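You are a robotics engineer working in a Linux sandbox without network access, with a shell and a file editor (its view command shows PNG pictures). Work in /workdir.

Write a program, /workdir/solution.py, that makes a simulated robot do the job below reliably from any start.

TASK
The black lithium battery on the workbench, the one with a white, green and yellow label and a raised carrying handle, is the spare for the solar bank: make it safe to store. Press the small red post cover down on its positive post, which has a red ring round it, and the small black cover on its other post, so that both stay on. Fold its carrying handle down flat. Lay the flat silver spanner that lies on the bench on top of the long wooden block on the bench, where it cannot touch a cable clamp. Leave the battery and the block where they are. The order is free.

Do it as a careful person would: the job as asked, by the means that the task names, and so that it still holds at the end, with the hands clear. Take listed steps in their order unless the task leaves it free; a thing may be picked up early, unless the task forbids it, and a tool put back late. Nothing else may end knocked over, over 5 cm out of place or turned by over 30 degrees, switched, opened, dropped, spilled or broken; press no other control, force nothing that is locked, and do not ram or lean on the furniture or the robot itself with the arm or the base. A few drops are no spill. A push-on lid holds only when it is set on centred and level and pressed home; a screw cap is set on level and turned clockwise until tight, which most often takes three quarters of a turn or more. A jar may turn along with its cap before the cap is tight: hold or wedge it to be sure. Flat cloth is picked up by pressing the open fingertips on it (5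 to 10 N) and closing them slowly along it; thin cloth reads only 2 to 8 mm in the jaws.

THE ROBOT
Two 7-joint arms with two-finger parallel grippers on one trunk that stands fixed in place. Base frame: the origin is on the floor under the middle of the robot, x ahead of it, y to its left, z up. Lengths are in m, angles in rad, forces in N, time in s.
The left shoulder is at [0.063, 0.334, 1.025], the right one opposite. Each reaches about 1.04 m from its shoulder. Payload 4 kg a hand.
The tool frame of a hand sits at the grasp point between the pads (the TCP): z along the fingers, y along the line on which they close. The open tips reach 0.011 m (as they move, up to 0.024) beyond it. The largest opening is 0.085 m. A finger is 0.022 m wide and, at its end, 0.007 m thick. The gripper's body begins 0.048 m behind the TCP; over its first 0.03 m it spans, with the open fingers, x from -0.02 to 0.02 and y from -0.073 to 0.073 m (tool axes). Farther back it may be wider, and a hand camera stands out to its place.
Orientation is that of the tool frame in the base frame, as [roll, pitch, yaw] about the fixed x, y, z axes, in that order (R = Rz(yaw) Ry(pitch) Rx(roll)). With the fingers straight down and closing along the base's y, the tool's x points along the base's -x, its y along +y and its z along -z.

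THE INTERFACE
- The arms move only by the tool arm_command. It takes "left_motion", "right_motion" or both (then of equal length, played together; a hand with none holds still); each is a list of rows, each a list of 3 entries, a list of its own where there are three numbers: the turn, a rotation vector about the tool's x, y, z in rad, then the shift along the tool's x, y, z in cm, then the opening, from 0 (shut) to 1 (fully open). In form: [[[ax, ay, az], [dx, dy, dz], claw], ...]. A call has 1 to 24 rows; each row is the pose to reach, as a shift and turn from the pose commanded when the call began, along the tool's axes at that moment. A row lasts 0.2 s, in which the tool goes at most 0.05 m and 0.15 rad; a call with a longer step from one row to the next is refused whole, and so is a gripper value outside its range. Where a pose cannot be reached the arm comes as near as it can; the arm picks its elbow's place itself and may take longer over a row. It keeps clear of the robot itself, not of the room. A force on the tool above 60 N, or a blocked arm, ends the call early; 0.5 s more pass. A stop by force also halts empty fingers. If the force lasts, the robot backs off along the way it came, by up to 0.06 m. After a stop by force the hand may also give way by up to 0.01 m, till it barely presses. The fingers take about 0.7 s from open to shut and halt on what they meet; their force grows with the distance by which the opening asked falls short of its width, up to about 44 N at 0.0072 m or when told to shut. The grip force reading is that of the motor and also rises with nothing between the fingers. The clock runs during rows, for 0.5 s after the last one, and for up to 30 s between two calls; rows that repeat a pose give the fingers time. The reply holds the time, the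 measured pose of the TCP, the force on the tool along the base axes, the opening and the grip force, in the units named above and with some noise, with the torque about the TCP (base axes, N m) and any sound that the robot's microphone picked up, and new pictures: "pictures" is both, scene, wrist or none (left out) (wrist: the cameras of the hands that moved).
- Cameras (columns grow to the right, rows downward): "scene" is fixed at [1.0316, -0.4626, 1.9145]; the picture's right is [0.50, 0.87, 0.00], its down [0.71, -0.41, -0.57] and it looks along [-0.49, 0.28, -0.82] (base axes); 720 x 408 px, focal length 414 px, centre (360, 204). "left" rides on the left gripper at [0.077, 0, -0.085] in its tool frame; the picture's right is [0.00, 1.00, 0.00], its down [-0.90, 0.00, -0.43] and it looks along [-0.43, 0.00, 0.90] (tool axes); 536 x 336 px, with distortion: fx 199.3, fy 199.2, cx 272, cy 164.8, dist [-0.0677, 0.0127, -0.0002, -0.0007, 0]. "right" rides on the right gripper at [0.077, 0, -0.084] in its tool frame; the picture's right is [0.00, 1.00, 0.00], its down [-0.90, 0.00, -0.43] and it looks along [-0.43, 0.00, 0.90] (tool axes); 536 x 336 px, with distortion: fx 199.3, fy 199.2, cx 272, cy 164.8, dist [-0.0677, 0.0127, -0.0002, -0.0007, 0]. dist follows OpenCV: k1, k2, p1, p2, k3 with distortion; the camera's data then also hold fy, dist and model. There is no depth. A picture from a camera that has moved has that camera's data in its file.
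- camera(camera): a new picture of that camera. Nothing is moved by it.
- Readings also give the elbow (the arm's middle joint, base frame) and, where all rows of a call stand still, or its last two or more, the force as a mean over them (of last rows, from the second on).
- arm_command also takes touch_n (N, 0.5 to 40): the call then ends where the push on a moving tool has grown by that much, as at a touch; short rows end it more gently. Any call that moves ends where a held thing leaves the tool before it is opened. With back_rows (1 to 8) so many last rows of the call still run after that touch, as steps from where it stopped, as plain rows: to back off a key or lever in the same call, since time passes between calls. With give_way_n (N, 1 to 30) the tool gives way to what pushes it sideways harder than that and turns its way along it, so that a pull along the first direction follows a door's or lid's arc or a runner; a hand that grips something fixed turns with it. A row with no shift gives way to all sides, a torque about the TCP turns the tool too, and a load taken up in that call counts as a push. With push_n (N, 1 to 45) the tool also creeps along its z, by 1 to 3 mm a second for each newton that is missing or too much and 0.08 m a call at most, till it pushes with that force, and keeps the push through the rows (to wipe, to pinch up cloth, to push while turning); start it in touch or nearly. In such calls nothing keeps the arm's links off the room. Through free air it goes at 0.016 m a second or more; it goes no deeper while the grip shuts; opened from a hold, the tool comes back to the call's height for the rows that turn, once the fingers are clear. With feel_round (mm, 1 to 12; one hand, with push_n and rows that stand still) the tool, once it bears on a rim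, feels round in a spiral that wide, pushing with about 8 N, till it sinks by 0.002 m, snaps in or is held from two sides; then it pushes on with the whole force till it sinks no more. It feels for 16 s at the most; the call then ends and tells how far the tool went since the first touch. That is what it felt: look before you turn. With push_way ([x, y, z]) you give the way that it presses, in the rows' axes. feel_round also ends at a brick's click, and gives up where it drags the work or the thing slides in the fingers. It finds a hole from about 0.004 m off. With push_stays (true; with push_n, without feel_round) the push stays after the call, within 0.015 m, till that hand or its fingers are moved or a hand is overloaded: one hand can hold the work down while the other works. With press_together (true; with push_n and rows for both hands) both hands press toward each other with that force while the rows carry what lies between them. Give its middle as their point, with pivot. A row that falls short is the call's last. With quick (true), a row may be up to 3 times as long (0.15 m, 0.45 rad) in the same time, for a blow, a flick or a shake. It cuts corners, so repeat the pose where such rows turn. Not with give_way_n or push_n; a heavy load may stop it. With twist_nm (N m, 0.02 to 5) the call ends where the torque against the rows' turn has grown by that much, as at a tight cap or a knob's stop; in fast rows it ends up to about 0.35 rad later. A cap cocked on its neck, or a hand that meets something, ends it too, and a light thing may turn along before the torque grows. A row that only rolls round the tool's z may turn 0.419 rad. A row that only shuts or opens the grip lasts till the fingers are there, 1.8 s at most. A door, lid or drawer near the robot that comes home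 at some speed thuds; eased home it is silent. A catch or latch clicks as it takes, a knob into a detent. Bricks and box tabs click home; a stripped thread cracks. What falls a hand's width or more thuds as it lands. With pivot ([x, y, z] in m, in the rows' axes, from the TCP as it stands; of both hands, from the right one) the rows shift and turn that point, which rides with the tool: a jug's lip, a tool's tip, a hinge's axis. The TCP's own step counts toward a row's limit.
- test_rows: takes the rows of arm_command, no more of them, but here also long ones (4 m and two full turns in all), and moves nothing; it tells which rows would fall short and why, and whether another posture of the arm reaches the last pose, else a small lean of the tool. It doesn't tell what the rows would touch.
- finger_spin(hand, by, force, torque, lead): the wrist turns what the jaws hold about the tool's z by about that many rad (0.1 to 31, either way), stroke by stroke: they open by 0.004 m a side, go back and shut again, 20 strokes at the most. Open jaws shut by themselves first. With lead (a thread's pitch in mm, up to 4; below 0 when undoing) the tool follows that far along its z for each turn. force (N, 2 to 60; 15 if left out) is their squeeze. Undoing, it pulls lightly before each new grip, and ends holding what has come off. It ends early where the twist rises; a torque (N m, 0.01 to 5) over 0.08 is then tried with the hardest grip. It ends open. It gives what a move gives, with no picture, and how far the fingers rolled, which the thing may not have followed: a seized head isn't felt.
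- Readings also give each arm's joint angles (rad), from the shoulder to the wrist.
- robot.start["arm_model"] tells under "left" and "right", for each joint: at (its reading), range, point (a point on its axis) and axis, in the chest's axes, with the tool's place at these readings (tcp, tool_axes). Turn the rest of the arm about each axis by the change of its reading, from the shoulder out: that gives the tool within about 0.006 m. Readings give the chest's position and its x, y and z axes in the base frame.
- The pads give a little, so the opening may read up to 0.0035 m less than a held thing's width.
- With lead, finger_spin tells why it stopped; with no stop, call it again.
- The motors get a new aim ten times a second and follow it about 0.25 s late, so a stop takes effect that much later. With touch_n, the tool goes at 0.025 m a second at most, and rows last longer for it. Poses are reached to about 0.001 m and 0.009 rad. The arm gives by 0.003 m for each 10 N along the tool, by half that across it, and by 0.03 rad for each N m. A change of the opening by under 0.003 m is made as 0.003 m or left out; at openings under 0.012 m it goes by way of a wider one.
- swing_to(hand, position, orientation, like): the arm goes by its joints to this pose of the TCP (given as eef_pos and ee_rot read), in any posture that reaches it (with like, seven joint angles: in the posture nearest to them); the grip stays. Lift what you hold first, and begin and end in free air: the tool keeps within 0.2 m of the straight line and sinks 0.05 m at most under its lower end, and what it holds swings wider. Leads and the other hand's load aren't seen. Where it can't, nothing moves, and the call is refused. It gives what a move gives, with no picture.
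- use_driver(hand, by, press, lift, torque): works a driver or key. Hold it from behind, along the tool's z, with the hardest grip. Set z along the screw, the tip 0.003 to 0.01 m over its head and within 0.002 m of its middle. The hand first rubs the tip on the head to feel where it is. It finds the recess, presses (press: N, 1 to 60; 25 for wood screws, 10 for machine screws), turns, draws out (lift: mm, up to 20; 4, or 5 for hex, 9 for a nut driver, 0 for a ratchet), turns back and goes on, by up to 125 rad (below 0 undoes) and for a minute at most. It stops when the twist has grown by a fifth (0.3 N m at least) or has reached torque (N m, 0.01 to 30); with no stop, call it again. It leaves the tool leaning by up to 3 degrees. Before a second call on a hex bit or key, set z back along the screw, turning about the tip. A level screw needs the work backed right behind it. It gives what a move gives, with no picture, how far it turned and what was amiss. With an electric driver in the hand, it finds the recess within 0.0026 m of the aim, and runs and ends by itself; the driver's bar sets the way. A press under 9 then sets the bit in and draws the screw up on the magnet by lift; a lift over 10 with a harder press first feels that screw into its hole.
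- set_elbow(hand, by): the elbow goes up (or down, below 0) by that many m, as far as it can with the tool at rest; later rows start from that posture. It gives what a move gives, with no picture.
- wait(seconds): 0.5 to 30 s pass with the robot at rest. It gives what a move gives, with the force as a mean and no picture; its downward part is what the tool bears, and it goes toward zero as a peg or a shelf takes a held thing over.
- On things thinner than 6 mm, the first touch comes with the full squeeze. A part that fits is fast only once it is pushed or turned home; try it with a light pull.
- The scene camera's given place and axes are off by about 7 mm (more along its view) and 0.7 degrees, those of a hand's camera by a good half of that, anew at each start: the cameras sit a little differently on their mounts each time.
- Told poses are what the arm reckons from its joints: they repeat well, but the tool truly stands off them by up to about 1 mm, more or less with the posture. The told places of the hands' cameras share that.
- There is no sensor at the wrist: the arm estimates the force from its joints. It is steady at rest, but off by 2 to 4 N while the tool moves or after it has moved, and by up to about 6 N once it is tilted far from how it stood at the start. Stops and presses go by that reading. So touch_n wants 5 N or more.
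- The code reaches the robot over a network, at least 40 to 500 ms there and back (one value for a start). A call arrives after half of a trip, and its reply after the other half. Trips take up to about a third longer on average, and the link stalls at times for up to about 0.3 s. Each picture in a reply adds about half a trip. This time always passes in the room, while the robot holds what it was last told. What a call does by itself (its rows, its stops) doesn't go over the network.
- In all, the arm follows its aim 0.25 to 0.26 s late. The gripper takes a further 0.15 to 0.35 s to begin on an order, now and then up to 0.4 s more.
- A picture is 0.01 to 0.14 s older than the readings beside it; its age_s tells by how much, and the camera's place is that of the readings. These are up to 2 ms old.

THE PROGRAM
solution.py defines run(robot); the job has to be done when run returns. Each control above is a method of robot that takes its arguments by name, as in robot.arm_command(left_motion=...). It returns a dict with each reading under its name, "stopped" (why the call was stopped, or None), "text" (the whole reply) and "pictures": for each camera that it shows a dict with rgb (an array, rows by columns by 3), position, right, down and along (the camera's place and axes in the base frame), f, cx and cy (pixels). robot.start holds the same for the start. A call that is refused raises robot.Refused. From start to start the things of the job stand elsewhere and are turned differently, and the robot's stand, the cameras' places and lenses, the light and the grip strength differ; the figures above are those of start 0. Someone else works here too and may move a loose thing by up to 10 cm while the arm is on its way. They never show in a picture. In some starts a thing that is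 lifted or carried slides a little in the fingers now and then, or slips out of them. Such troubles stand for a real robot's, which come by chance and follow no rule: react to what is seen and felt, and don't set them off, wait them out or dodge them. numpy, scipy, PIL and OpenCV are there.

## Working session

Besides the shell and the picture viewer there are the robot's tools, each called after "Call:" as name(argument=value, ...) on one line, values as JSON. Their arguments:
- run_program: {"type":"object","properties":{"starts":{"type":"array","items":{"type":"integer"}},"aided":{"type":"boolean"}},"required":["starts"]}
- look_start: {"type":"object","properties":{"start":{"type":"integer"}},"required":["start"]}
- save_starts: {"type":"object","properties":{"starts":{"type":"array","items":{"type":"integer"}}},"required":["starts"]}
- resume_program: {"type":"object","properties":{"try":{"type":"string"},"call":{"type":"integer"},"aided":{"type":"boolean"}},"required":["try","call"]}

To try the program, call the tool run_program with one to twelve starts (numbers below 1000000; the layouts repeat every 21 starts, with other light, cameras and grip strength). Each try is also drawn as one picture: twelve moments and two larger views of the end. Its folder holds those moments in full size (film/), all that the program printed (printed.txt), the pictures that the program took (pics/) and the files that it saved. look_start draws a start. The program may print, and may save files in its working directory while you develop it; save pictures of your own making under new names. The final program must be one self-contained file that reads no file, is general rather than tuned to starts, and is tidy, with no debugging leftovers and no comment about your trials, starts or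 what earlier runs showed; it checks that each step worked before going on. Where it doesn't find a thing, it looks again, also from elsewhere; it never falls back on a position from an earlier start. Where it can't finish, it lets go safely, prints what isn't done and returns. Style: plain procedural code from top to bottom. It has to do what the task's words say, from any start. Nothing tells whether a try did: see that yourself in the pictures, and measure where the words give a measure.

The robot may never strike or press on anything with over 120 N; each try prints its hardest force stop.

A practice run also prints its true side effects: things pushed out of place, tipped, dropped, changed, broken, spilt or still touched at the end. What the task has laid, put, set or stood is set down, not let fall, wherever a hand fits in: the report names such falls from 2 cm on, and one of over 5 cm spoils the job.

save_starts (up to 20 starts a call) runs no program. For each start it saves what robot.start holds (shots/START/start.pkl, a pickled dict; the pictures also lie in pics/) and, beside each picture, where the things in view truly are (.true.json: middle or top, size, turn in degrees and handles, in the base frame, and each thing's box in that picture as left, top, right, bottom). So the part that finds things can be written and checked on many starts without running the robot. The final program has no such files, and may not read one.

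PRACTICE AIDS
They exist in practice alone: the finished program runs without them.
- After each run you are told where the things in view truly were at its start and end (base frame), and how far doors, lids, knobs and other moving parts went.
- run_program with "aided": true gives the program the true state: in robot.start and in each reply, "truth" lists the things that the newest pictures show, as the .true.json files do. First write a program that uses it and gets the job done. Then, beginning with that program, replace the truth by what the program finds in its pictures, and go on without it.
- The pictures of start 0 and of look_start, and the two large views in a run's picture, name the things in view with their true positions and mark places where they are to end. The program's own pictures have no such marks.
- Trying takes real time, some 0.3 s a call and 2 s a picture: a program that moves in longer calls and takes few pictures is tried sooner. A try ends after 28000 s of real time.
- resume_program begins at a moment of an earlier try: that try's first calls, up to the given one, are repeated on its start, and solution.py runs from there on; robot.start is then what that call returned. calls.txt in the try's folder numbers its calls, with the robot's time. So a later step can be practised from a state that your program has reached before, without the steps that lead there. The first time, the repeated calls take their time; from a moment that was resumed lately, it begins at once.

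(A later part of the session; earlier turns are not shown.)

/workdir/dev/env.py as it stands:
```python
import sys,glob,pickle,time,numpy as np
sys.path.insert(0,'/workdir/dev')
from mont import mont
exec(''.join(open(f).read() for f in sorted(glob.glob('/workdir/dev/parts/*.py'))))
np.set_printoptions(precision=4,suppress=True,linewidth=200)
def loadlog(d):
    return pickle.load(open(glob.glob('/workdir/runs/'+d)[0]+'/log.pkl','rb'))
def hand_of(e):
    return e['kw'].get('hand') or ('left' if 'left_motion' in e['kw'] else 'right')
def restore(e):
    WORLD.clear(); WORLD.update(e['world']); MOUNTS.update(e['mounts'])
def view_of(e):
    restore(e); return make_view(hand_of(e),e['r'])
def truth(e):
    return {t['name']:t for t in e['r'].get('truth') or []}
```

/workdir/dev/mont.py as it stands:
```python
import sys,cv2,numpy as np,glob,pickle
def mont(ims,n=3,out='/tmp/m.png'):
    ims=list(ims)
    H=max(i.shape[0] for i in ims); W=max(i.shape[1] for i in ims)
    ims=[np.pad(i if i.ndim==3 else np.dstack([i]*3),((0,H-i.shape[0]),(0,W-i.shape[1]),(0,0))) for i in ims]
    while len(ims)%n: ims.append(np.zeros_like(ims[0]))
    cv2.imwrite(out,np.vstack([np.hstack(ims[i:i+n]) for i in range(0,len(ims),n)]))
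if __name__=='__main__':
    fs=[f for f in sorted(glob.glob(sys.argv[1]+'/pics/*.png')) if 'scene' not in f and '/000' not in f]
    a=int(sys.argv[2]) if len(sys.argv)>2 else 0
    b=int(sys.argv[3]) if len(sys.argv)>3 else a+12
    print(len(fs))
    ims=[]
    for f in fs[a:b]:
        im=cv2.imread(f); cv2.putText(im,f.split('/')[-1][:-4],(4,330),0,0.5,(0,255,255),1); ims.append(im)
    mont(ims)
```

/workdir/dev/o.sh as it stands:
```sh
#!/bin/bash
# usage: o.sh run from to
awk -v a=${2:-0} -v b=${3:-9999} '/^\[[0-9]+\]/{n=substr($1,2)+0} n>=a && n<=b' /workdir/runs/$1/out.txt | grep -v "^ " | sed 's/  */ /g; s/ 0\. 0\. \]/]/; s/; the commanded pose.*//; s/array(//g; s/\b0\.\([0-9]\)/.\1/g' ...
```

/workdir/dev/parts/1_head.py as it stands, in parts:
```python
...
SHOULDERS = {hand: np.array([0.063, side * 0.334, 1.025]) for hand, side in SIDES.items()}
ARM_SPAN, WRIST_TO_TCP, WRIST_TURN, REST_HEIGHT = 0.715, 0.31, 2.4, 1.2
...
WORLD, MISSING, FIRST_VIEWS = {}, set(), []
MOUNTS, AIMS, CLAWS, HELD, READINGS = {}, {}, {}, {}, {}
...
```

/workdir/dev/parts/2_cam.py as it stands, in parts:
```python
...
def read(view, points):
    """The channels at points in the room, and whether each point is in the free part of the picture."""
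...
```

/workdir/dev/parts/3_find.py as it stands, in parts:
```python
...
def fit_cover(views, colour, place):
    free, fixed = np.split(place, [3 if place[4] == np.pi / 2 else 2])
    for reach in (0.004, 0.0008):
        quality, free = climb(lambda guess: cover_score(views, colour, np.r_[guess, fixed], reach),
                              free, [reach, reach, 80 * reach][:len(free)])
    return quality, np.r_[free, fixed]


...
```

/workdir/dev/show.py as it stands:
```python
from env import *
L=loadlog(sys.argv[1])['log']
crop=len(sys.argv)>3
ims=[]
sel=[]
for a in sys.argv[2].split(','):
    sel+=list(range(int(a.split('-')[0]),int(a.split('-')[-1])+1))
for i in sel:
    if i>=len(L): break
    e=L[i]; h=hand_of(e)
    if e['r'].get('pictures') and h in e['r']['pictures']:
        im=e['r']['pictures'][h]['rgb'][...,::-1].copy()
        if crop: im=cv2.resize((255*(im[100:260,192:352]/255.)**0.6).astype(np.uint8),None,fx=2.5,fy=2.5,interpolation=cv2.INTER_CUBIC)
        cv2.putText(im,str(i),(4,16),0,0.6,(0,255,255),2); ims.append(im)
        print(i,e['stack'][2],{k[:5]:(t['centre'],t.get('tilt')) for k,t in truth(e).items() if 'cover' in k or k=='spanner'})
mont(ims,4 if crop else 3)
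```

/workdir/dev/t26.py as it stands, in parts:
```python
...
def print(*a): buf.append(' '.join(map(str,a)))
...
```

Call:
run_program(starts=[22,24,27,33], aided=true)

```text
start 22: the program ran to its end; ended at 931 s after 402 calls; force stops 0; side effects: lithium red cover tipped; picture: runs/013_start22/film.png
truly, at the start (base frame, m): lithium battery middle [0.592, 0.209, 0.917], turned 178.0 degrees; handle of battery zero four two one middle [0.604, 0.208, 1.056], turned to 90.0 degrees (shut 0.0, open 92.0); spanner middle [0.588, -0.203, 0.823], turned 6.0 degrees; long wood block middle [0.573, -0.419, 0.839], turned 7.0 degrees; gauge button of battery zero four two one middle [0.541, 0.175, 1.012], slid to -0.0 (shut 0.0, open 0.002)
truly, at the end (base frame, m): lithium battery middle [0.592, 0.209, 0.917], turned 178.0 degrees; handle of battery zero four two one middle [0.644, 0.207, 1.016], turned to -0.0 degrees (shut 0.0, open 92.0); spanner middle [0.561, -0.284, 0.823], turned -43.0 degrees; long wood block middle [0.573, -0.419, 0.839], turned 7.0 degrees; black post cover middle [0.541, 0.34, 1.008], turned -140.0 degrees; gauge button of battery zero four two one middle [0.541, 0.175, 1.012], slid to -0.0 (shut 0.0, open 0.002)
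truly, parts that move: handle of battery zero four two one turns from 0 (shut) to 92 (open) degrees: 90 at the start, -0 to 90 on the way, -0 at the end; gauge button of battery zero four two one slides from 0 (shut) to 2 (open) mm: -0 at the start, -0 to -0 on the way, -0 at the end; wing nut of the left red link clamp turns from 0 (shut) to 180 (open) degrees: 0 at the start, 0 to 0 on the way, 0 at the end; multimeter dial turns from -50 (shut) to 50 (open) degrees: 0 at the start, 0 to 0 on the way, 0 at the end; wing nut of the left black link clamp turns from 0 (shut) to 180 (open) degrees: 0 at the start, 0 to 0 on the way, 0 at the end; wing nut of the black inverter clamp turns from 0 (shut) to 180 (open) degrees: 0 at the start, 0 to 0 on the way, 0 at the end; middle bench drawer slides from 0 (shut) to 360 (open) mm: 0 at the start, 0 to 0 on the way, 0 at the end; wing nut of the right red link clamp turns from 0 (shut) to 180 (open) degrees: -0 at the start, -0 to -0 on the way, -0 at the end
no plan
black [0.63 0.45 0.   0.   0.  ] [([0.63, 0.45, 0.832], 0)]
black True
no plan
red [ 0.64 -0.12  0.    0.    0.  ] [([0.639, -0.123, 0.832], 91)]
red False
calls 402 slips 0

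start 24: the program ran to its end; ended at 448 s after 235 calls; force stops 0; side effects: none; picture: runs/013_start24/film.png
truly, at the start (base frame, m): lithium battery middle [0.56, 0.15, 0.917], turned 180.0 degrees; handle of battery zero four two one middle [0.572, 0.15, 1.056], turned to 90.0 degrees (shut 0.0, open 92.0); spanner middle [0.475, -0.198, 0.823], turned 97.0 degrees; long wood block middle [0.575, -0.482, 0.839], turned 117.0 degrees; gauge button of battery zero four two one middle [0.51, 0.114, 1.012], slid to -0.0 (shut 0.0, open 0.002)
truly, at the end (base frame, m): lithium battery middle [0.56, 0.15, 0.917], turned 180.0 degrees; handle of battery zero four two one middle [0.612, 0.15, 1.016], turned to -0.0 degrees (shut 0.0, open 92.0); spanner middle [0.475, -0.198, 0.823], turned 97.0 degrees; long wood block middle [0.575, -0.482, 0.839], turned 117.0 degrees; black post cover middle [0.504, 0.279, 1.008], turned -122.0 degrees
truly, parts that move: handle of battery zero four two one turns from 0 (shut) to 92 (open) degrees: 90 at the start, -0 to 90 on the way, -0 at the end; gauge button of battery zero four two one slides from 0 (shut) to 2 (open) mm: -0 at the start, -0 to -0 on the way, -0 at the end; wing nut of the left red link clamp turns from 0 (shut) to 180 (open) degrees: 0 at the start, 0 to 0 on the way, 0 at the end; multimeter dial turns from -50 (shut) to 50 (open) degrees: 0 at the start, 0 to 0 on the way, 0 at the end; wing nut of the left black link clamp turns from 0 (shut) to 180 (open) degrees: 0 at the start, 0 to 0 on the way, 0 at the end; wing nut of the black inverter clamp turns from 0 (shut) to 180 (open) degrees: 0 at the start, 0 to 0 on the way, 0 at the end; wing nut of the right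 red link clamp turns from 0 (shut) to 180 (open) degrees: -0 at the start, -0 to -0 on the way, -0 at the end; middle bench drawer slides from 0 (shut) to 360 (open) mm: 0 at the start, 0 to 0 on the way, 0 at the end
black [0.57 0.45 2.62 0.   1.57] [([0.574, 0.452, 0.832], 91)]
black True
no grip
red [ 0.59 -0.12  3.34  0.    1.57] [([0.589, -0.123, 0.832], 91)]
red True
calls 235 slips 0

start 27: the program ran to its end; ended at 382 s after 159 calls; force stops 0; side effects: none; picture: runs/013_start27/film.png
truly, at the start (base frame, m): lithium battery middle [0.57, 0.022, 0.917], turned 174.0 degrees; handle of battery zero four two one middle [0.582, 0.021, 1.056], turned to 90.0 degrees (shut 0.0, open 92.0); spanner middle [0.573, -0.319, 0.823], turned -4.0 degrees; long wood block middle [0.613, -0.619, 0.839], turned 10.0 degrees; gauge button of battery zero four two one middle [0.517, -0.009, 1.012], slid to -0.0 (shut 0.0, open 0.002)
truly, at the end (base frame, m): lithium battery middle [0.57, 0.022, 0.917], turned 174.0 degrees; handle of battery zero four two one middle [0.622, 0.017, 1.016], turned to -0.0 degrees (shut 0.0, open 92.0); spanner middle [0.573, -0.319, 0.823], turned -4.0 degrees; long wood block middle [0.613, -0.619, 0.839], turned 10.0 degrees
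truly, parts that move: handle of battery zero four two one turns from 0 (shut) to 92 (open) degrees: 90 at the start, -0 to 90 on the way, -0 at the end; gauge button of battery zero four two one slides from 0 (shut) to 2 (open) mm: -0 at the start, -0 to -0 on the way, -0 at the end; wing nut of the left red link clamp turns from 0 (shut) to 180 (open) degrees: 0 at the start, 0 to 0 on the way, 0 at the end; multimeter dial turns from -50 (shut) to 50 (open) degrees: 0 at the start, 0 to 0 on the way, 0 at the end; wing nut of the left black link clamp turns from 0 (shut) to 180 (open) degrees: 0 at the start, 0 to 0 on the way, 0 at the end; wing nut of the black inverter clamp turns from 0 (shut) to 180 (open) degrees: 0 at the start, 0 to 0 on the way, 0 at the end; wing nut of the right red link clamp turns from 0 (shut) to 180 (open) degrees: -0 at the start, -0 to -0 on the way, -0 at the end; middle bench drawer slides from 0 (shut) to 360 (open) mm: 0 at the start, 0 to 0 on the way, 0 at the end
black [0.63 0.35 3.56 0.   1.57] [([0.63, 0.345, 0.832], 91)]
black True
no plan
red [ 0.64 -0.22  0.    0.    0.  ] []
red True
calls 159 slips 0

start 33: the program ran to its end; ended at 868 s after 440 calls; force stops 0; side effects: lithium red cover tipped; lithium black cover tipped; lithium red cover on the floor; lithium black cover on the floor; picture: runs/013_start33/film.png
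truly, at the start (base frame, m): lithium battery middle [0.364, 0.03, 0.917], turned -180.0 degrees; handle of battery zero four two one middle [0.376, 0.03, 1.056], turned to 90.0 degrees (shut 0.0, open 92.0); spanner middle [0.502, -0.529, 0.823], turned -111.0 degrees; long wood block middle [0.344, -0.653, 0.839], turned -60.0 degrees; gauge button of battery zero four two one middle [0.314, -0.006, 1.012], slid to -0.0 (shut 0.0, open 0.002); red post cover middle [0.44, -0.32, 0.832], turned -90.0 degrees
truly, at the end (base frame, m): lithium battery middle [0.364, 0.03, 0.917], turned -180.0 degrees; handle of battery zero four two one middle [0.416, 0.03, 1.016], turned to -0.0 degrees (shut 0.0, open 92.0); spanner middle [0.502, -0.529, 0.823], turned -111.0 degrees; long wood block middle [0.344, -0.653, 0.839], turned -60.0 degrees; black inverter clamp middle [0.59, -0.429, 0.827], turned -90.0 degrees; wing nut of the black inverter clamp middle [0.573, -0.4, 0.827], turned to 0.0 degrees (shut 0.0, open 180.0)
truly, parts that move: handle of battery zero four two one turns from 0 (shut) to 92 (open) degrees: 90 at the start, -0 to 90 on the way, -0 at the end; gauge button of battery zero four two one slides from 0 (shut) to 2 (open) mm: -0 at the start, -0 to -0 on the way, -0 at the end; wing nut of the black inverter clamp turns from 0 (shut) to 180 (open) degrees: 0 at the start, 0 to 0 on the way, 0 at the end; multimeter dial turns from -50 (shut) to 50 (open) degrees: 0 at the start, 0 to 0 on the way, 0 at the end; wing nut of the left red link clamp turns from 0 (shut) to 180 (open) degrees: 0 at the start, 0 to 0 on the way, 0 at the end; wing nut of the left black link clamp turns from 0 (shut) to 180 (open) degrees: 0 at the start,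 0 to 0 on the way, 0 at the end; wing nut of the right red link clamp turns from 0 (shut) to 180 (open) degrees: -0 at the start, -0 to -0 on the way, -0 at the end; wing nut of the right black link clamp turns from 0 (shut) to 180 (open) degrees: -0 at the start, -0 to -0 on the way, -0 at the end
red [ 0.43 -0.32  0.    0.    0.  ] []
red False
no grip
black [ 0.29 -0.14  0.    0.19  0.  ] []
black False
calls 440 slips 0
```

```bash
cd /workdir; dev/o.sh 013_start22 40 260 | grep -v "battery close\|TEXT heard" | awk '{printf "%s | ", $0} NR%2==0{print ""}' | cut -c1-240 | head -60
```

```text
[44] close [.6305 .4496 0.] 1.01 | [46] close [.6308 .4499 0.] 1.14 | 
[51] touch True .8201 [-.0006 -.0001 -.0092] | [53] grip [.0001 0. .0159] | 
[57] post [.4 .7] .52 | [60] first touch [.0012 0. .0021] [3.1, .5, .2] | 
[61] pressed [ .0017 -.0003 -.0003] [-.3, -2.8, 17.8] | [68] top -.0002 [-.4, 2.2, 3.2] | 
[69] black True | [69] plan -.88 ['right', [ .64, -.12, .85, .35, -.15]), [ .63, -.13, .84, .74, 1.05])] | 
[76] close [ .639 -.1207 0.] 1.00 | [78] close [ .6395 -.1205 0.] 1.03 | 
[81] touch True .8199 [ .0006 -.0001 -.0078] | [83] grip [-.0012 -0. .0173] | 
[88] set down True True [ 0. -0. .0054] | [100] cover red [ .6387 -.1222 0.] [ .86 -.03 .04] | 
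[100] cover red [ .6485 -.4039 0. .038 0. ] [-.07 -.09 -.1 ] | [100] cover red [.5418 .0654 0. .19 0. ] [ .14 .05 -.01] | 
[100] ways -.13 [1.01 .89 .89 .88 .88 1. 1. .91 .91] | [100] plan -inf None | 
[100] no plan | [100] red [ .64 -.12 0.] [([.639, -.123, .832], 91)] | 
[100] plan -.35 ['right', [ .64, -.12, .85, .35, .15]), [.53, .08, 1.03, .7 , .15])] | [104] close [ .6355 -.1241 0.] .88 | 
[106] close [ .6365 -.1222 0.] .53 | [116] cover red [ .6384 -.1222 0.] [ .87 -.04 .06] | 
[116] cover red [ .6123 -.3842 0. .038 0. ] [-.06 -.09 -.04] | [116] cover red [.5423 .0662 0. .19 0. ] [.14 .05 .01] | 
[116] ways -.15 [1.02 .89 .89 .87 .88 .97 .97 .89 .89] | [116] plan -.45 ['right', [ .64, -.13, .85, 1.4 , .15]), [.53, .08, 1.03, .7 , .15])] | 
[120] close [ .6366 -.1235 0.] .84 | [122] close [ .6357 -.1219 0.] .62 | 
[124] touch True .8199 [ .0003 -.0002 -.0078] | [137] cover red [ .6338 -.1204 0.] [ .86 -.03 .05] | 
[137] cover red [ .6482 -.4023 0. .038 0. ] [-.06 -.08 -.08] | [137] cover red [.5425 .0667 0. .19 0. ] [.15 .05 0. ] | 
[137] ways -.17 [1.01 .87 .87 .9 .9 .98 .98 .87 .87] | [137] plan -.45 ['right', [ .63, -.12, .85, -.7 , .15]), [.53, .08, 1.03, .7 , .15])] | 
[141] close [ .6321 -.121 0.] .93 | [143] close [ .6345 -.1227 0.] .60 | 
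[146] touch True .8196 [-.0001 -0. -.0081] | [148] grip [ .0006 -0. .0175] | 
[152] post [ .1 -.1] .52 | [156] first touch [ .0001 -.0004 .0174] [-.9, -.2, 1.3] | 
[157] TEXT the right tool went since the first touch: [.0003, .0013, -.0007] | [157] felt [0. .0013 .0168] [-3.8, 4.4, 7.8] | 
[158] pressed [.0006 .0007 .0167] [-.1, .4, .4] | [162] set down True True [ .0006 -.0003 -.0016] | 
[174] cover red [ .6377 -.1218 0.] [ .85 -.03 .04] | [174] cover red [ .516 -.389 0. .038 0. ] [-.06 -.05 -.08] | 
[174] cover red [.5427 .0668 0. .19 0. ] [ .14 -.01 .01] | [174] ways -.14 [.99 .86 .85 .85 .85 .86 .86 .96 .97] | 
[174] plan -.45 ['right', [ .64, -.12, .85, -.7 , .15]), [.53, .08, 1.03, .7 , .15])] | [178] close [ .6363 -.1213 0.] .97 | 
[180] close [ .6361 -.1213 0.] .76 | [182] touch True .8197 [ .0005 .0005 -.008] | 
[184] grip [-.0003 0. .0174] | [188] post [-0. .1] .52 | 
[191] first touch [-.0001 .0001 .0155] [-1.1, .2, 2.2] | [192] TEXT the right tool went since the first touch: [-.0054, .0083, -.0008] | 
[192] felt [-.0052 .0084 .0147] [-6.0, -4.9, 8.2] | [193] pressed [-.0044 .0101 .0145] [-3.6, -1.0, .4] | 
[197] set down True True [-.0001 -.0001 -.0037] | [209] cover red [ .6391 -.1206 0.] [ .89 -.02 .06] | 
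[209] cover red [ .5297 -.3895 0. .038 0. ] [-.06 -.08 -.05] | [209] cover red [.5431 .0668 0. .19 0. ] [ .12 -.01 -0. ] | 
[209] ways -.11 [1.05 1. 1. .87 .87 .85 .85 .9 .9 ] | [209] plan -.45 ['right', [ .64, -.12, .85, -.7 , .15]), [.53, .08, 1.03, .7 , .15])] | 
[213] close [ .6385 -.1213 0.] .88 | [215] close [ .6362 -.1193 0.] .55 | 
[225] cover red [ .6392 -.1206 0.] [ .89 -.04 .05] | [225] cover red [ .4807 -.3849 0. .038 0. ] [-.06 -.07 -.05] | 
[225] cover red [.5432 .0671 0. .19 0. ] [.14] | [225] ways -.12 [1.04 .99 .99 .86 .86 .83 .83 .89 .89] | 
[225] plan -.35 ['right', [ .64, -.12, .85, .35, .15]), [.53, .08, 1.03, .7 , .15])] | [229] close [ .6369 -.1212 0.] .99 | 
[231] close [ .6366 -.1212 0.] .72 | [233] touch True .8197 [-.0002 0. -.008] | 
[235] grip [.0007 0. .0172] | [239] post [0. .1] .52 | 
[245] first touch [-.0007 -.0003 .0142] [-.4, -.1, .7] | [246] TEXT the right tool went since the first touch: [.0001, .0003, -.0007] | 
[246] felt [-.0006 .0002 .0135] [-4.7, 2.0, 7.0] | [247] pressed [-.0003 .0005 .0136] [-.9, -.2, -.1] | 
[251] set down True True [-.0001 -.0002 -.0047] | 
```

```bash
cd /workdir && dev/o.sh 013_start33 30 110 | grep -v "battery close" | head -40; echo; dev/o.sh 013_start24 130 240 | grep -v "battery close" | head -50
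```

```text
[38] handle excess -.0021 [1.8, .1, .1]
[39] plan -.82 ['right', [ .44, -.32, .85, -0. , -.15]), [ .42, -.31, .84, -.41, 1.05])]
[46] close [ .4389 -.3202 0.] .84
[48] close [ .4399 -.3205 0.] 1.01
[53] touch True .8202 [ .0006 .0004 -.0116]
[55] grip [-.0005 0. .0175]
[58] TEXT right hand out of reach, approached as far as the arm can: row 10 (row 10: joint 4 at its end (1 is at the shoulder); short by .001 m and .0
[59] TEXT right hand out of reach, approached as far as the arm can: row 1 (row 1: joint 4 at its end (1 is at the shoulder); short by .006 m and .122
[60] TEXT right hand out of reach, approached as far as the arm can: row 1 (row 1: joint 4 at its end (1 is at the shoulder); short by .002 m and .122
[61] TEXT right hand out of reach, approached as far as the arm can: row 1 (row 1: joint 4 at its end (1 is at the shoulder); short by .019 m and .122
[61] set down False True [ .0061 -.0018 .0793]
[62] TEXT right hand out of reach, approached as far as the arm can: row 1 (row 1: joint 4 at its end (1 is at the shoulder); short by .002 m and .122
[63] TEXT right hand out of reach, approached as far as the arm can: row 1 (row 1: joint 4 at its end (1 is at the shoulder); short by .006 m and .087
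[64] TEXT heard: thud, thud, thud
[71] cover red [ .563 -.1729 0.] [-.06 -.04 -.03]
[71] cover red [ .3127 -.574 0. .038 0. ] [-.06 -.08 -.1 ]
[71] cover red [ .4482 -.1365 0. .19 0. ] [0. 0. 0.]
[100] cover red [.5656 .1581 0.] [-.15 0. -.06]
[100] cover red [ .3771 -.6653 0. .038 0. ] [-.19 -.22 -.14]
[100] cover red [ .3337 -.1021 0. .19 0. ] [ .11 -0. 0. ]

[132] close [ .5906 -.1198 0.] .97
[134] close [ .591 -.1199 0.] .98
[138] touch True .8203 [-.0004 .0007 -.0135]
[140] grip [-.0002 0. .0173]
[145] set down True True [ .0001 -.0005 .0011]
[157] cover red [ .5886 -.1225 0.] [.83 .02 .04]
[157] cover red [ .5401 -.3536 0. .038 0. ] [-.01 0. -0. ]
[157] cover red [.5184 .0081 0. .19 0. ] [ .04 .02 -.02]
[157] ways -.04 [.96 .87 .87 .87 .87 1. 1. .87 .87]
[157] plan -.85 ['right', [ .59, -.12, .86, .19, -.15]), [ .57, -.13, .85, .35, 1.05])]
[161] close [ .5888 -.1226 3.3301 0. 1.5708] .91
[163] close [ .5898 -.1227 3.3419 0. 1.5708] 1.00
[165] touch False .8201 [ .0001 .0004 -.0138]
[165] no grip
[165] red [ .59 -.12 3.34 0. 1.57] [([.589, -.123, .832], 91)]
[165] plan -.73 ['right', [ .57, -.13, .85, .2 , 1.05]), [ .59, -.12, .86, .35, 0. ])]
[169] close [ .5861 -.1236 3.3708 0. 1.5708] 1.19
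[171] close [ .5857 -.1235 3.354 0. 1.5708] 1.22
[173] touch True .8203 [ .0006 -.0005 -.0058]
[175] grip [-.0046 -0. .022 ]
[180] set down True True [ .0004 -.0002 .0037]
[192] cover red [ .6077 -.1123 0.] [.97 .02 .03]
[192] cover red [ .5402 -.3986 0. .038 0. ] [-.02 -.01 0. ]
[192] cover red [.5234 .015 0. .19 0. ] [ .03 -.01 .01]
[192] ways -.08 [1.09 .6 .6 .61 .61 .61 .61 .6 .59]
[192] plan -.27 ['right', [ .61, -.11, .86, .35, 0. ]), [.5 , .02, 1.04, .7 , 0. ])]
[196] close [ .609 -.1121 0.] .98
[198] close [ .6089 -.1121 0.] .98
[203] touch False .8204 [ .0004 -.0003 -.015]
[203] plan -.30 ['right', [ .61, -.11, .86, -.7 , 0. ]), [.5 , .02, 1.04, .7 , 0. ])]
[208] close [ .609 -.1124 0.] .94
[210] close [ .609 -.1126 0.] .93
[212] touch True .8203 [-.0002 -0. -.0151]
[214] grip [ .0002 -0. .0159]
[218] post [ .1 -.1] .46
[222] first touch [-.0005 -.0001 .0176] [-.9, .7, 1.3]
[223] STOP stopped in row 4 (right hand): it sank and bears again, or is held from two sides
[223] TEXT the right tool went since the first touch: [.0014, -.0013, -.0162]
[223] felt [ .0012 -.0013 .0013] [-.8, -.2, 2.5]
[224] TEXT heard: snap
[224] pressed [ .0007 -.001 -.0005] [-3.0, -2.6, 17.0]
[231] top -.0003 [.2, -1.9, 2.0]
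[232] red True
```

```bash
cd /workdir && cat > dev/t29.py <<'E'
exec(open("/workdir/dev/env.py").read())
L=loadlog(sys.argv[1])['log']
last={}
for i,e in enumerate(L):
    for k,t in truth(e).items():
        c=np.array(t['centre'])
        if k in last and np.linalg.norm(c-last[k][1])>0.004 and (len(sys.argv)<3 or sys.argv[2] in k):
            print(i,k,'from call',last[k][0],last[k][1],'->',c,e['stack'][2:5])
        last[k]=(i,c)
E
python3 dev/t29.py 013_start22 spanner; dev/o.sh 013_start22 255 410 | grep -v "battery close\|cover red\|ways\|close\|post" | awk '{printf "%s | ", $0} NR%2==0{print ""}' | cut -c1-240 | head -40
```

```text
145 spanner from call 144 [ 0.588 -0.203  0.823] -> [ 0.561 -0.284  0.823] ['pick_up', 'cover_post', '_run']
[263] plan -.34 ['right', [ .63, -.13, .85, .35, .15]), [.53, .08, 1.03, .7 , .15])] | [271] touch True .8198 [-.0001 -0. -.0078] | 
[273] grip [.0007 0. .0171] | [280] first touch [-.0005 -.0001 .0165] [-.6, .2, 1.1] | 
[281] STOP stopped in row 4 (right hand): it sank and bears again, or is held from two sides | [281] TEXT the right tool went since the first touch: [.0003, -.0049, -.0062] | 
[281] felt [-.0004 -.005 .0101] [.1, 1.0, .6] | [282] pressed [-.0008 -.0048 .0097] [-.7, .5, -.4] | 
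[286] set down True True [ .0002 -.0004 -.0046] | [298] plan -.35 ['right', [ .64, -.12, .85, .35, .15]), [.53, .08, 1.03, .7 , .15])] | 
[306] touch True .8199 [-.0001 .0001 -.0078] | [308] grip [.0005 0. .0169] | 
[315] first touch [-0. -.0003 .0174] [-1.1, .1, .4] | [316] TEXT the right tool went since the first touch: [.0014, .0004, -.0011] | 
[316] felt [.0013 .0002 .0161] [-1.9, -4.3, 8.7] | [317] pressed [.0014 .0016 .0163] [-.8, -.9, 1.1] | 
[321] set down True True [ .0003 -.0007 -.0023] | [333] plan -.34 ['right', [ .63, -.13, .85, .35, .15]), [.53, .08, 1.03, .7 , .15])] | 
[344] touch True .8198 [-.0009 -.0007 -.0079] | [346] grip [.0016 0. .0171] | 
[354] first touch [.0002 .0005 .0168] [-.5, -.4, .5] | [355] TEXT the right tool went since the first touch: [-.0006, .001, -.0009] | 
[355] felt [-.0002 .0013 .0161] [-5.9, .9, 7.6] | [356] pressed [.0006 .0018 .016] [-2.1, -1.5, 1.0] | 
[360] set down True True [ .0013 -.0005 -.0028] | [372] plan -.35 ['right', [ .64, -.12, .85, .35, .15]), [.53, .08, 1.03, .7 , .15])] | 
[380] touch True .8196 [ .0002 -.0003 -.0081] | [382] grip [ .0006 -0. .0173] | 
[390] first touch [-.0003 .0002 .0149] [-.6, .3, 1.5] | [391] TEXT the right tool went since the first touch: [-.0016, .0009, -.0017] | 
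[391] felt [-.0018 .0011 .0132] [.2, -5.4, 9.3] | [392] pressed [-.0015 .0018 .0133] [-1.0, -.5, 1.2] | 
[396] set down True True [ .0004 -.0004 -.0047] | [399] red False | 
```

```bash
cd /workdir && cat > /tmp/a.py <<'E'
exec(open("/workdir/dev/env.py").read())
L=loadlog('013_start22')['log']
for i in range(136,148):
    e=L[i]; h=hand_of(e); r=e['r']
    print(i,e['stack'][2:5],h,np.round(r[h+'_eef_pos'],3),np.round(e['aims'][h][3:],2),r[h+'_opening'],np.round(r[h+'_ft_force'],1),r['time_s'],(r['stopped'] or '')[:40],[ (t['centre'],t.get('turn_deg',t.get('turn'))) for k,t in truth(e).items() if k=='spanner'], 'heard' in r['text'])
print(truth(L[144]).get('spanner'))
E
python3 /tmp/a.py; python3 dev/show.py 013_start22 138-147
```

```text
136 ['look', 'look_round', 'found_nearby'] right [ 0.546 -0.052  1.128] [0.  0.4] 0.0852 [-0.9  0.5  0.3] 297.9  [([0.588, -0.203, 0.823], None)] False
137 ['move', '<genexpr>', 'travel'] right [ 0.631 -0.119  0.969] [0.  0.4] 0.0852 [-1.9  1.   0.1] 301.9  [([0.588, -0.203, 0.823], None)] False
138 ['set_claw', 'pick_up', 'cover_post'] right [ 0.631 -0.118  0.969] [-0.7   0.15] 0.0512 [-2.   1.  -0.4] 304.3  [([0.588, -0.203, 0.823], None)] False
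139 ['move', 'pick_up', 'cover_post'] right [ 0.632 -0.118  0.97 ] [-0.7   0.15] 0.0512 [-1.8  1.2 -0.6] 305.3  [([0.588, -0.203, 0.823], None)] False
140 ['look', 'pick_up', 'cover_post'] right [ 0.631 -0.118  0.97 ] [-0.7   0.15] 0.0512 [-1.7  1.2 -0.7] 306.2  [([0.588, -0.203, 0.823], None)] False
141 ['move', 'pick_up', 'cover_post'] right [ 0.63  -0.12   0.884] [-0.7   0.15] 0.0512 [-1.3  0.1  1.1] 310.6  [([0.588, -0.203, 0.823], None)] False
142 ['look', 'pick_up', 'cover_post'] right [ 0.63  -0.12   0.885] [-0.7   0.15] 0.0512 [-1.3  0.1  1. ] 311.5  [([0.588, -0.203, 0.823], None)] False
143 ['move', 'pick_up', 'cover_post'] right [ 0.632 -0.121  0.884] [-0.7   0.15] 0.0512 [-1.4  0.4  0.2] 312.7  [([0.588, -0.203, 0.823], None)] False
144 ['pick_up', 'cover_post', '_run'] right [ 0.632 -0.12   0.884] [-0.7   0.15] 0.0512 [-1.5  0.3 -0.1] 313.9  [([0.588, -0.203, 0.823], None)] False
145 ['pick_up', 'cover_post', '_run'] right [ 0.632 -0.121  0.842] [-0.7   0.15] 0.0512 [-1.7  0.2  1.2] 317.4 stopped in row 14 (right hand): the forc [([0.561, -0.284, 0.823], None)] False
146 ['pick_up', 'cover_post', '_run'] right [ 0.632 -0.121  0.849] [-0.7   0.15] 0.0512 [-1.   0.2 -0.6] 318.6  [([0.561, -0.284, 0.823], None)] False
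147 ['set_claw', 'pick_up', 'cover_post'] right [ 0.632 -0.121  0.849] [-0.7   0.15] 0.024 [-1.   0.4 -0.7] 321.0  [([0.561, -0.284, 0.823], None)] False
{'name': 'spanner', 'centre': [0.588, -0.203, 0.823], 'size': [0.173, 0.029, 0.007], 'yaw': 6.0, 'tilt': 0, 'foot_top_z': [0.82, 0.827]}
140 look {'spann': ([0.588, -0.203, 0.823], 0), 'red p': ([0.634, -0.121, 0.832], 91), 'black': ([0.541, 0.34, 1.008], 0)}
142 look {'spann': ([0.588, -0.203, 0.823], 0), 'red p': ([0.634, -0.121, 0.832], 91), 'black': ([0.541, 0.34, 1.008], 0)}
```

View /tmp/m.png

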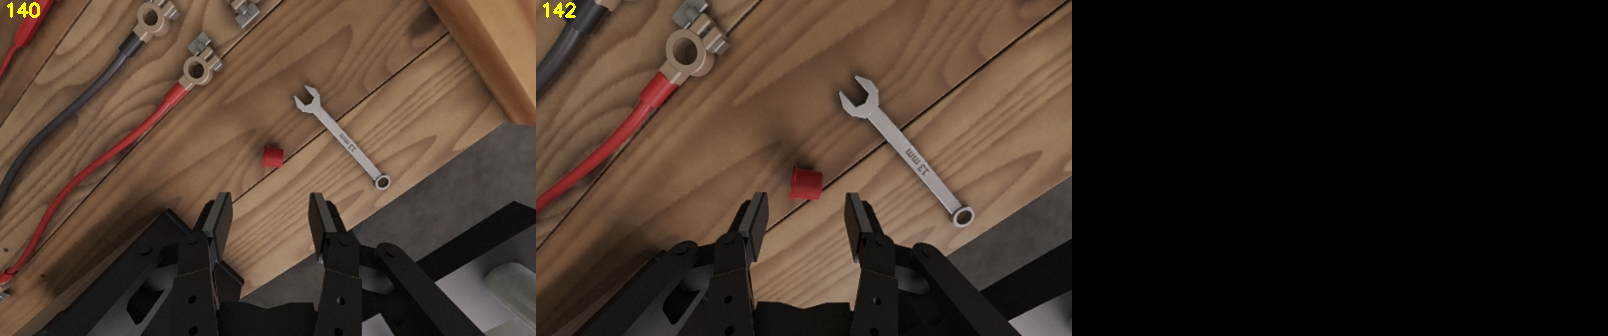

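```bash
cd /workdir && cat > /tmp/a.py <<'E'
exec(open("/workdir/dev/env.py").read())
import os
D=loadlog('013_start33'); print([ (j['range']) for j in D['start']['arm_model']['right']['joints']] if 'joints' in D['start']['arm_model']['right'] else D['start']['arm_model']['right'])
R=[]
for d in sorted(glob.glob('/workdir/runs/01[13]_*')):
    for e in loadlog(os.path.basename(d))['log']:
        h=hand_of(e); r=e['r']
        w=np.array(r[h+'_eef_pos'])-WRIST_TO_TCP*Rotation.from_euler('xyz',r[h+'_ee_rot']).as_matrix()[:,2]-SHOULDERS[h]
        R.append((r[h+'_joint angles'][3],np.linalg.norm(w),d[-11:]))
R.sort()
for x in R[::len(R)//14]+R[-12::2]: print('%.2f %.3f %s'%x)
print(max(x for x in R if x[2].startswith('011')))
E
python3 /tmp/a.py | cut -c1-600
cat > dev/t30.py <<'E'
exec(open("/workdir/dev/env.py").read())
import os
S=[]
for d in sorted(glob.glob('/workdir/runs/01[123]_*')):
    L=loadlog(os.path.basename(d))['log']
    I=[i for i,e in enumerate(L) if e['kw'].get('pictures') and e['stack'][3]=='pick_up' and 'move_spanner' not in e['stack'] and e['r'][hand_of(e)+'_opening']>0.04]
    for i in I:
        if i+2 in I:
            V=[view_of(L[i]),view_of(L[i+2])]; T=truth(L[i+2]); c=V[1]['tcp']
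            k,t=min([(k,t) for k,t in T.items() if 'cover' in k],key=lambda kt:np.linalg.norm(np.array(kt[1]['centre'])[:2]-c[:2]))
            if t['centre'][2]<0.9: S.append(dict(run=d[-11:],i=i,V=V,world=dict(WORLD),mounts=dict(MOUNTS),col=k.split()[0],t=t))
pickle.dump(S,open('/tmp/sets3.pkl','wb'))
for o in S:
    WORLD.update(o['world']); MOUNTS.update(o['mounts']); out=[]
    for V in (o['V'][:1],o['V'][1:],o['V']):
        t0=time.time()
        q,p=fit_cover(V,o['col'],np.r_[o['t']['centre'][:2],0,0,0])
        l=max(fit_cover(V,o['col'],np.r_[p[:2],y,0,np.pi/2])[0] for y in np.arange(8)*np.pi/4)
        out.append('%.2f/%.2f=%.2f'%(l,q,l/q))
    print(o['run'],o['i'],o['col'],o['t']['tilt'],*out,'%.1fs'%(time.time()-t0))
E
python3 dev/t30.py
```

```text
{'at': [1.65405, -0.35675, 1.03446, 1.34547, 0.33091, 1.96419, 2.62375], 'range': [[-3.05433, 3.05433], [-2.19911, 2.19911], [-3.05433, 3.05433], [0.03491, 2.53073], [-3.05433, 3.05433], [-2.04204, 2.04204], [-3.05433, 3.05433]], 'point': [[0.06, -0.33, -0.1284], [0.0654, -0.3296, 0.0], [0.0778, -0.4022, 0.1971], [0.0803, -0.4706, 0.3962], [0.2439, -0.3705, 0.478], [0.3288, -0.3219, 0.5186], [0.3287, -0.3218, 0.3511]], 'axis': [[0.0, 0.0, 1.0], [-0.9965, -0.0831, 0.0], [-0.029, 0.348, -0.9371], [-0.5762, 0.7602, 0.3001], [-0.8026, -0.457, -0.3833], [-0.4948, 0.869, 0.0001], [0.0, 0.0, 1.0]], '
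0.43 0.716 011_start23
0.84 0.668 013_start27
0.93 0.659 013_start22
1.01 0.644 013_start24
1.09 0.626 013_start33
1.18 0.606 011_start33
1.19 0.606 013_start24
1.23 0.600 013_start33
1.28 0.588 011_start22
1.34 0.574 011_start30
1.47 0.545 011_start38
1.65 0.500 011_start38
1.79 0.462 011_start23
1.95 0.414 011_start33
2.53 0.238 013_start33
2.43 0.273 011_start23
2.52 0.236 013_start33
2.52 0.236 013_start33
2.53 0.234 013_start33
2.53 0.234 013_start33
2.53 0.235 013_start33
(2.426, np.float64(0.2732003842311216), '011_start23')
011_start22 95 black 0 0.71/1.03=0.69 0.89/1.11=0.81 0.77/1.07=0.72 0.6s
011_start22 125 red 0 0.55/1.01=0.55 0.63/1.03=0.61 0.60/1.02=0.59 0.7s
011_start23 98 black 0 0.60/0.91=0.66 0.59/0.92=0.64 0.55/0.91=0.60 0.6s
011_start23 124 black 0 0.52/0.78=0.66 0.52/0.65=0.80 0.51/0.71=0.71 0.7s
011_start23 141 black 0 0.52/0.76=0.69 0.50/0.75=0.67 0.50/0.75=0.67 0.7s
011_start23 170 red 0 0.57/0.88=0.65 0.63/0.97=0.66 0.56/0.92=0.61 0.6s
011_start30 97 black 0 0.67/1.05=0.64 0.89/1.11=0.80 0.79/1.06=0.74 0.7s
011_start30 124 red 0 0.54/0.93=0.58 0.69/0.97=0.71 0.60/0.95=0.64 0.6s
011_start33 72 black 0 0.84/0.94=0.90 0.77/0.55=1.40 0.77/0.74=1.05 0.7s
011_start33 90 black 0 0.83/1.05=0.79 1.12/1.09=1.03 0.93/1.07=0.87 0.6s
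011_start33 121 red 0 0.53/0.85=0.62 0.72/0.98=0.73 0.61/0.89=0.68 0.5s
011_start38 70 black 0 0.67/1.05=0.64 0.78/1.16=0.67 0.64/1.10=0.58 0.6s
011_start38 98 red 0 0.57/1.06=0.54 0.56/0.89=0.63 0.56/0.97=0.58 0.7s
011_start39 70 black 0 0.73/1.07=0.68 0.75/1.00=0.75 0.66/1.03=0.64 0.6s
011_start39 100 red 0 0.68/0.96=0.71 0.76/1.00=0.76 0.67/0.98=0.69 0.5s
012_start22 33 black 0 0.95/1.14=0.84 1.07/1.09=0.98 0.95/1.10=0.86 0.5s
012_start22 75 red 0 0.91/0.99=0.92 1.08/1.11=0.97 0.96/1.05=0.92 0.6s
012_start24 33 black 0 0.90/1.13=0.80 0.89/0.88=1.01 0.86/1.00=0.86 0.7s
012_start24 68 black 91 1.27/1.16=1.10 1.14/0.90=1.26 1.20/0.99=1.21 0.5s
012_start24 108 red 0 0.76/0.97=0.78 0.79/0.77=1.02 0.76/0.87=0.87 0.6s
012_start24 143 red 91 0.95/0.89=1.08 0.95/0.67=1.42 0.95/0.73=1.29 0.6s
013_start22 43 black 0 0.69/1.02=0.68 0.87/1.14=0.77 0.76/1.07=0.71 0.6s
013_start22 75 red 0 0.76/1.00=0.76 0.92/1.03=0.90 0.81/1.01=0.80 0.5s
013_start22 103 red 91 0.97/0.88=1.11 0.79/0.54=1.46 0.85/0.68=1.25 0.6s
013_start22 119 red 91 0.94/0.84=1.11 0.88/0.62=1.41 0.89/0.70=1.28 0.5s
013_start22 140 red 91 0.84/0.93=0.90 0.94/0.60=1.56 0.89/0.73=1.22 0.5s
013_start22 177 red 91 1.01/0.97=1.05 0.99/0.76=1.29 0.99/0.86=1.14 0.5s
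013_start22 212 red 91 0.97/0.88=1.10 0.95/0.55=1.73 0.95/0.71=1.34 0.5s
013_start22 228 red 91 1.00/0.99=1.02 0.94/0.72=1.30 0.96/0.85=1.13 0.5s
013_start22 266 red 91 1.04/1.00=1.04 0.94/0.75=1.25 0.98/0.87=1.14 0.5s
013_start22 301 red 91 1.04/0.95=1.10 0.91/0.73=1.25 0.97/0.84=1.16 0.5s
013_start22 336 red 91 1.04/1.02=1.01 0.90/0.72=1.24 0.96/0.87=1.10 0.5s
013_start22 375 red 91 1.08/0.96=1.13 0.90/0.73=1.23 0.97/0.84=1.16 0.5s
013_start24 43 black 0 0.74/1.06=0.70 0.92/0.97=0.95 0.80/1.01=0.79 0.6s
013_start24 70 black 91 1.04/0.87=1.20 1.01/0.71=1.41 1.02/0.78=1.30 0.5s
013_start24 100 black 0 0.58/1.04=0.55 0.70/0.90=0.78 0.60/0.97=0.62 0.8s
013_start24 131 red 0 0.69/0.97=0.71 0.88/0.98=0.90 0.74/0.97=0.76 0.7s
013_start24 160 red 91 0.91/0.96=0.95 1.00/0.77=1.29 0.94/0.83=1.14 0.5s
013_start24 168 red 91 1.19/1.06=1.13 1.22/0.85=1.44 1.20/0.95=1.26 0.9s
013_start24 195 red 0 0.54/0.98=0.55 0.70/0.98=0.72 0.60/0.98=0.62 0.6s
013_start24 207 red 0 0.54/0.94=0.58 0.66/0.93=0.70 0.59/0.93=0.64 0.7s
013_start27 43 black 0 0.70/1.03=0.68 0.88/1.00=0.88 0.74/1.01=0.73 0.6s
013_start27 73 black 91 0.99/0.82=1.21 0.95/0.67=1.41 0.97/0.74=1.30 0.6s
013_start27 102 black 0 0.59/1.02=0.58 0.74/0.88=0.84 0.59/0.94=0.63 0.7s
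013_start27 131 red 0 0.52/0.89=0.58 0.70/0.92=0.76 0.59/0.91=0.65 0.6s
013_start33 45 red 0 0.60/0.84=0.72 0.89/1.01=0.87 0.72/0.91=0.80 0.7s
013_start33 198 black 0 0.92/1.11=0.82 1.13/1.12=1.01 0.95/1.10=0.86 0.6s
```

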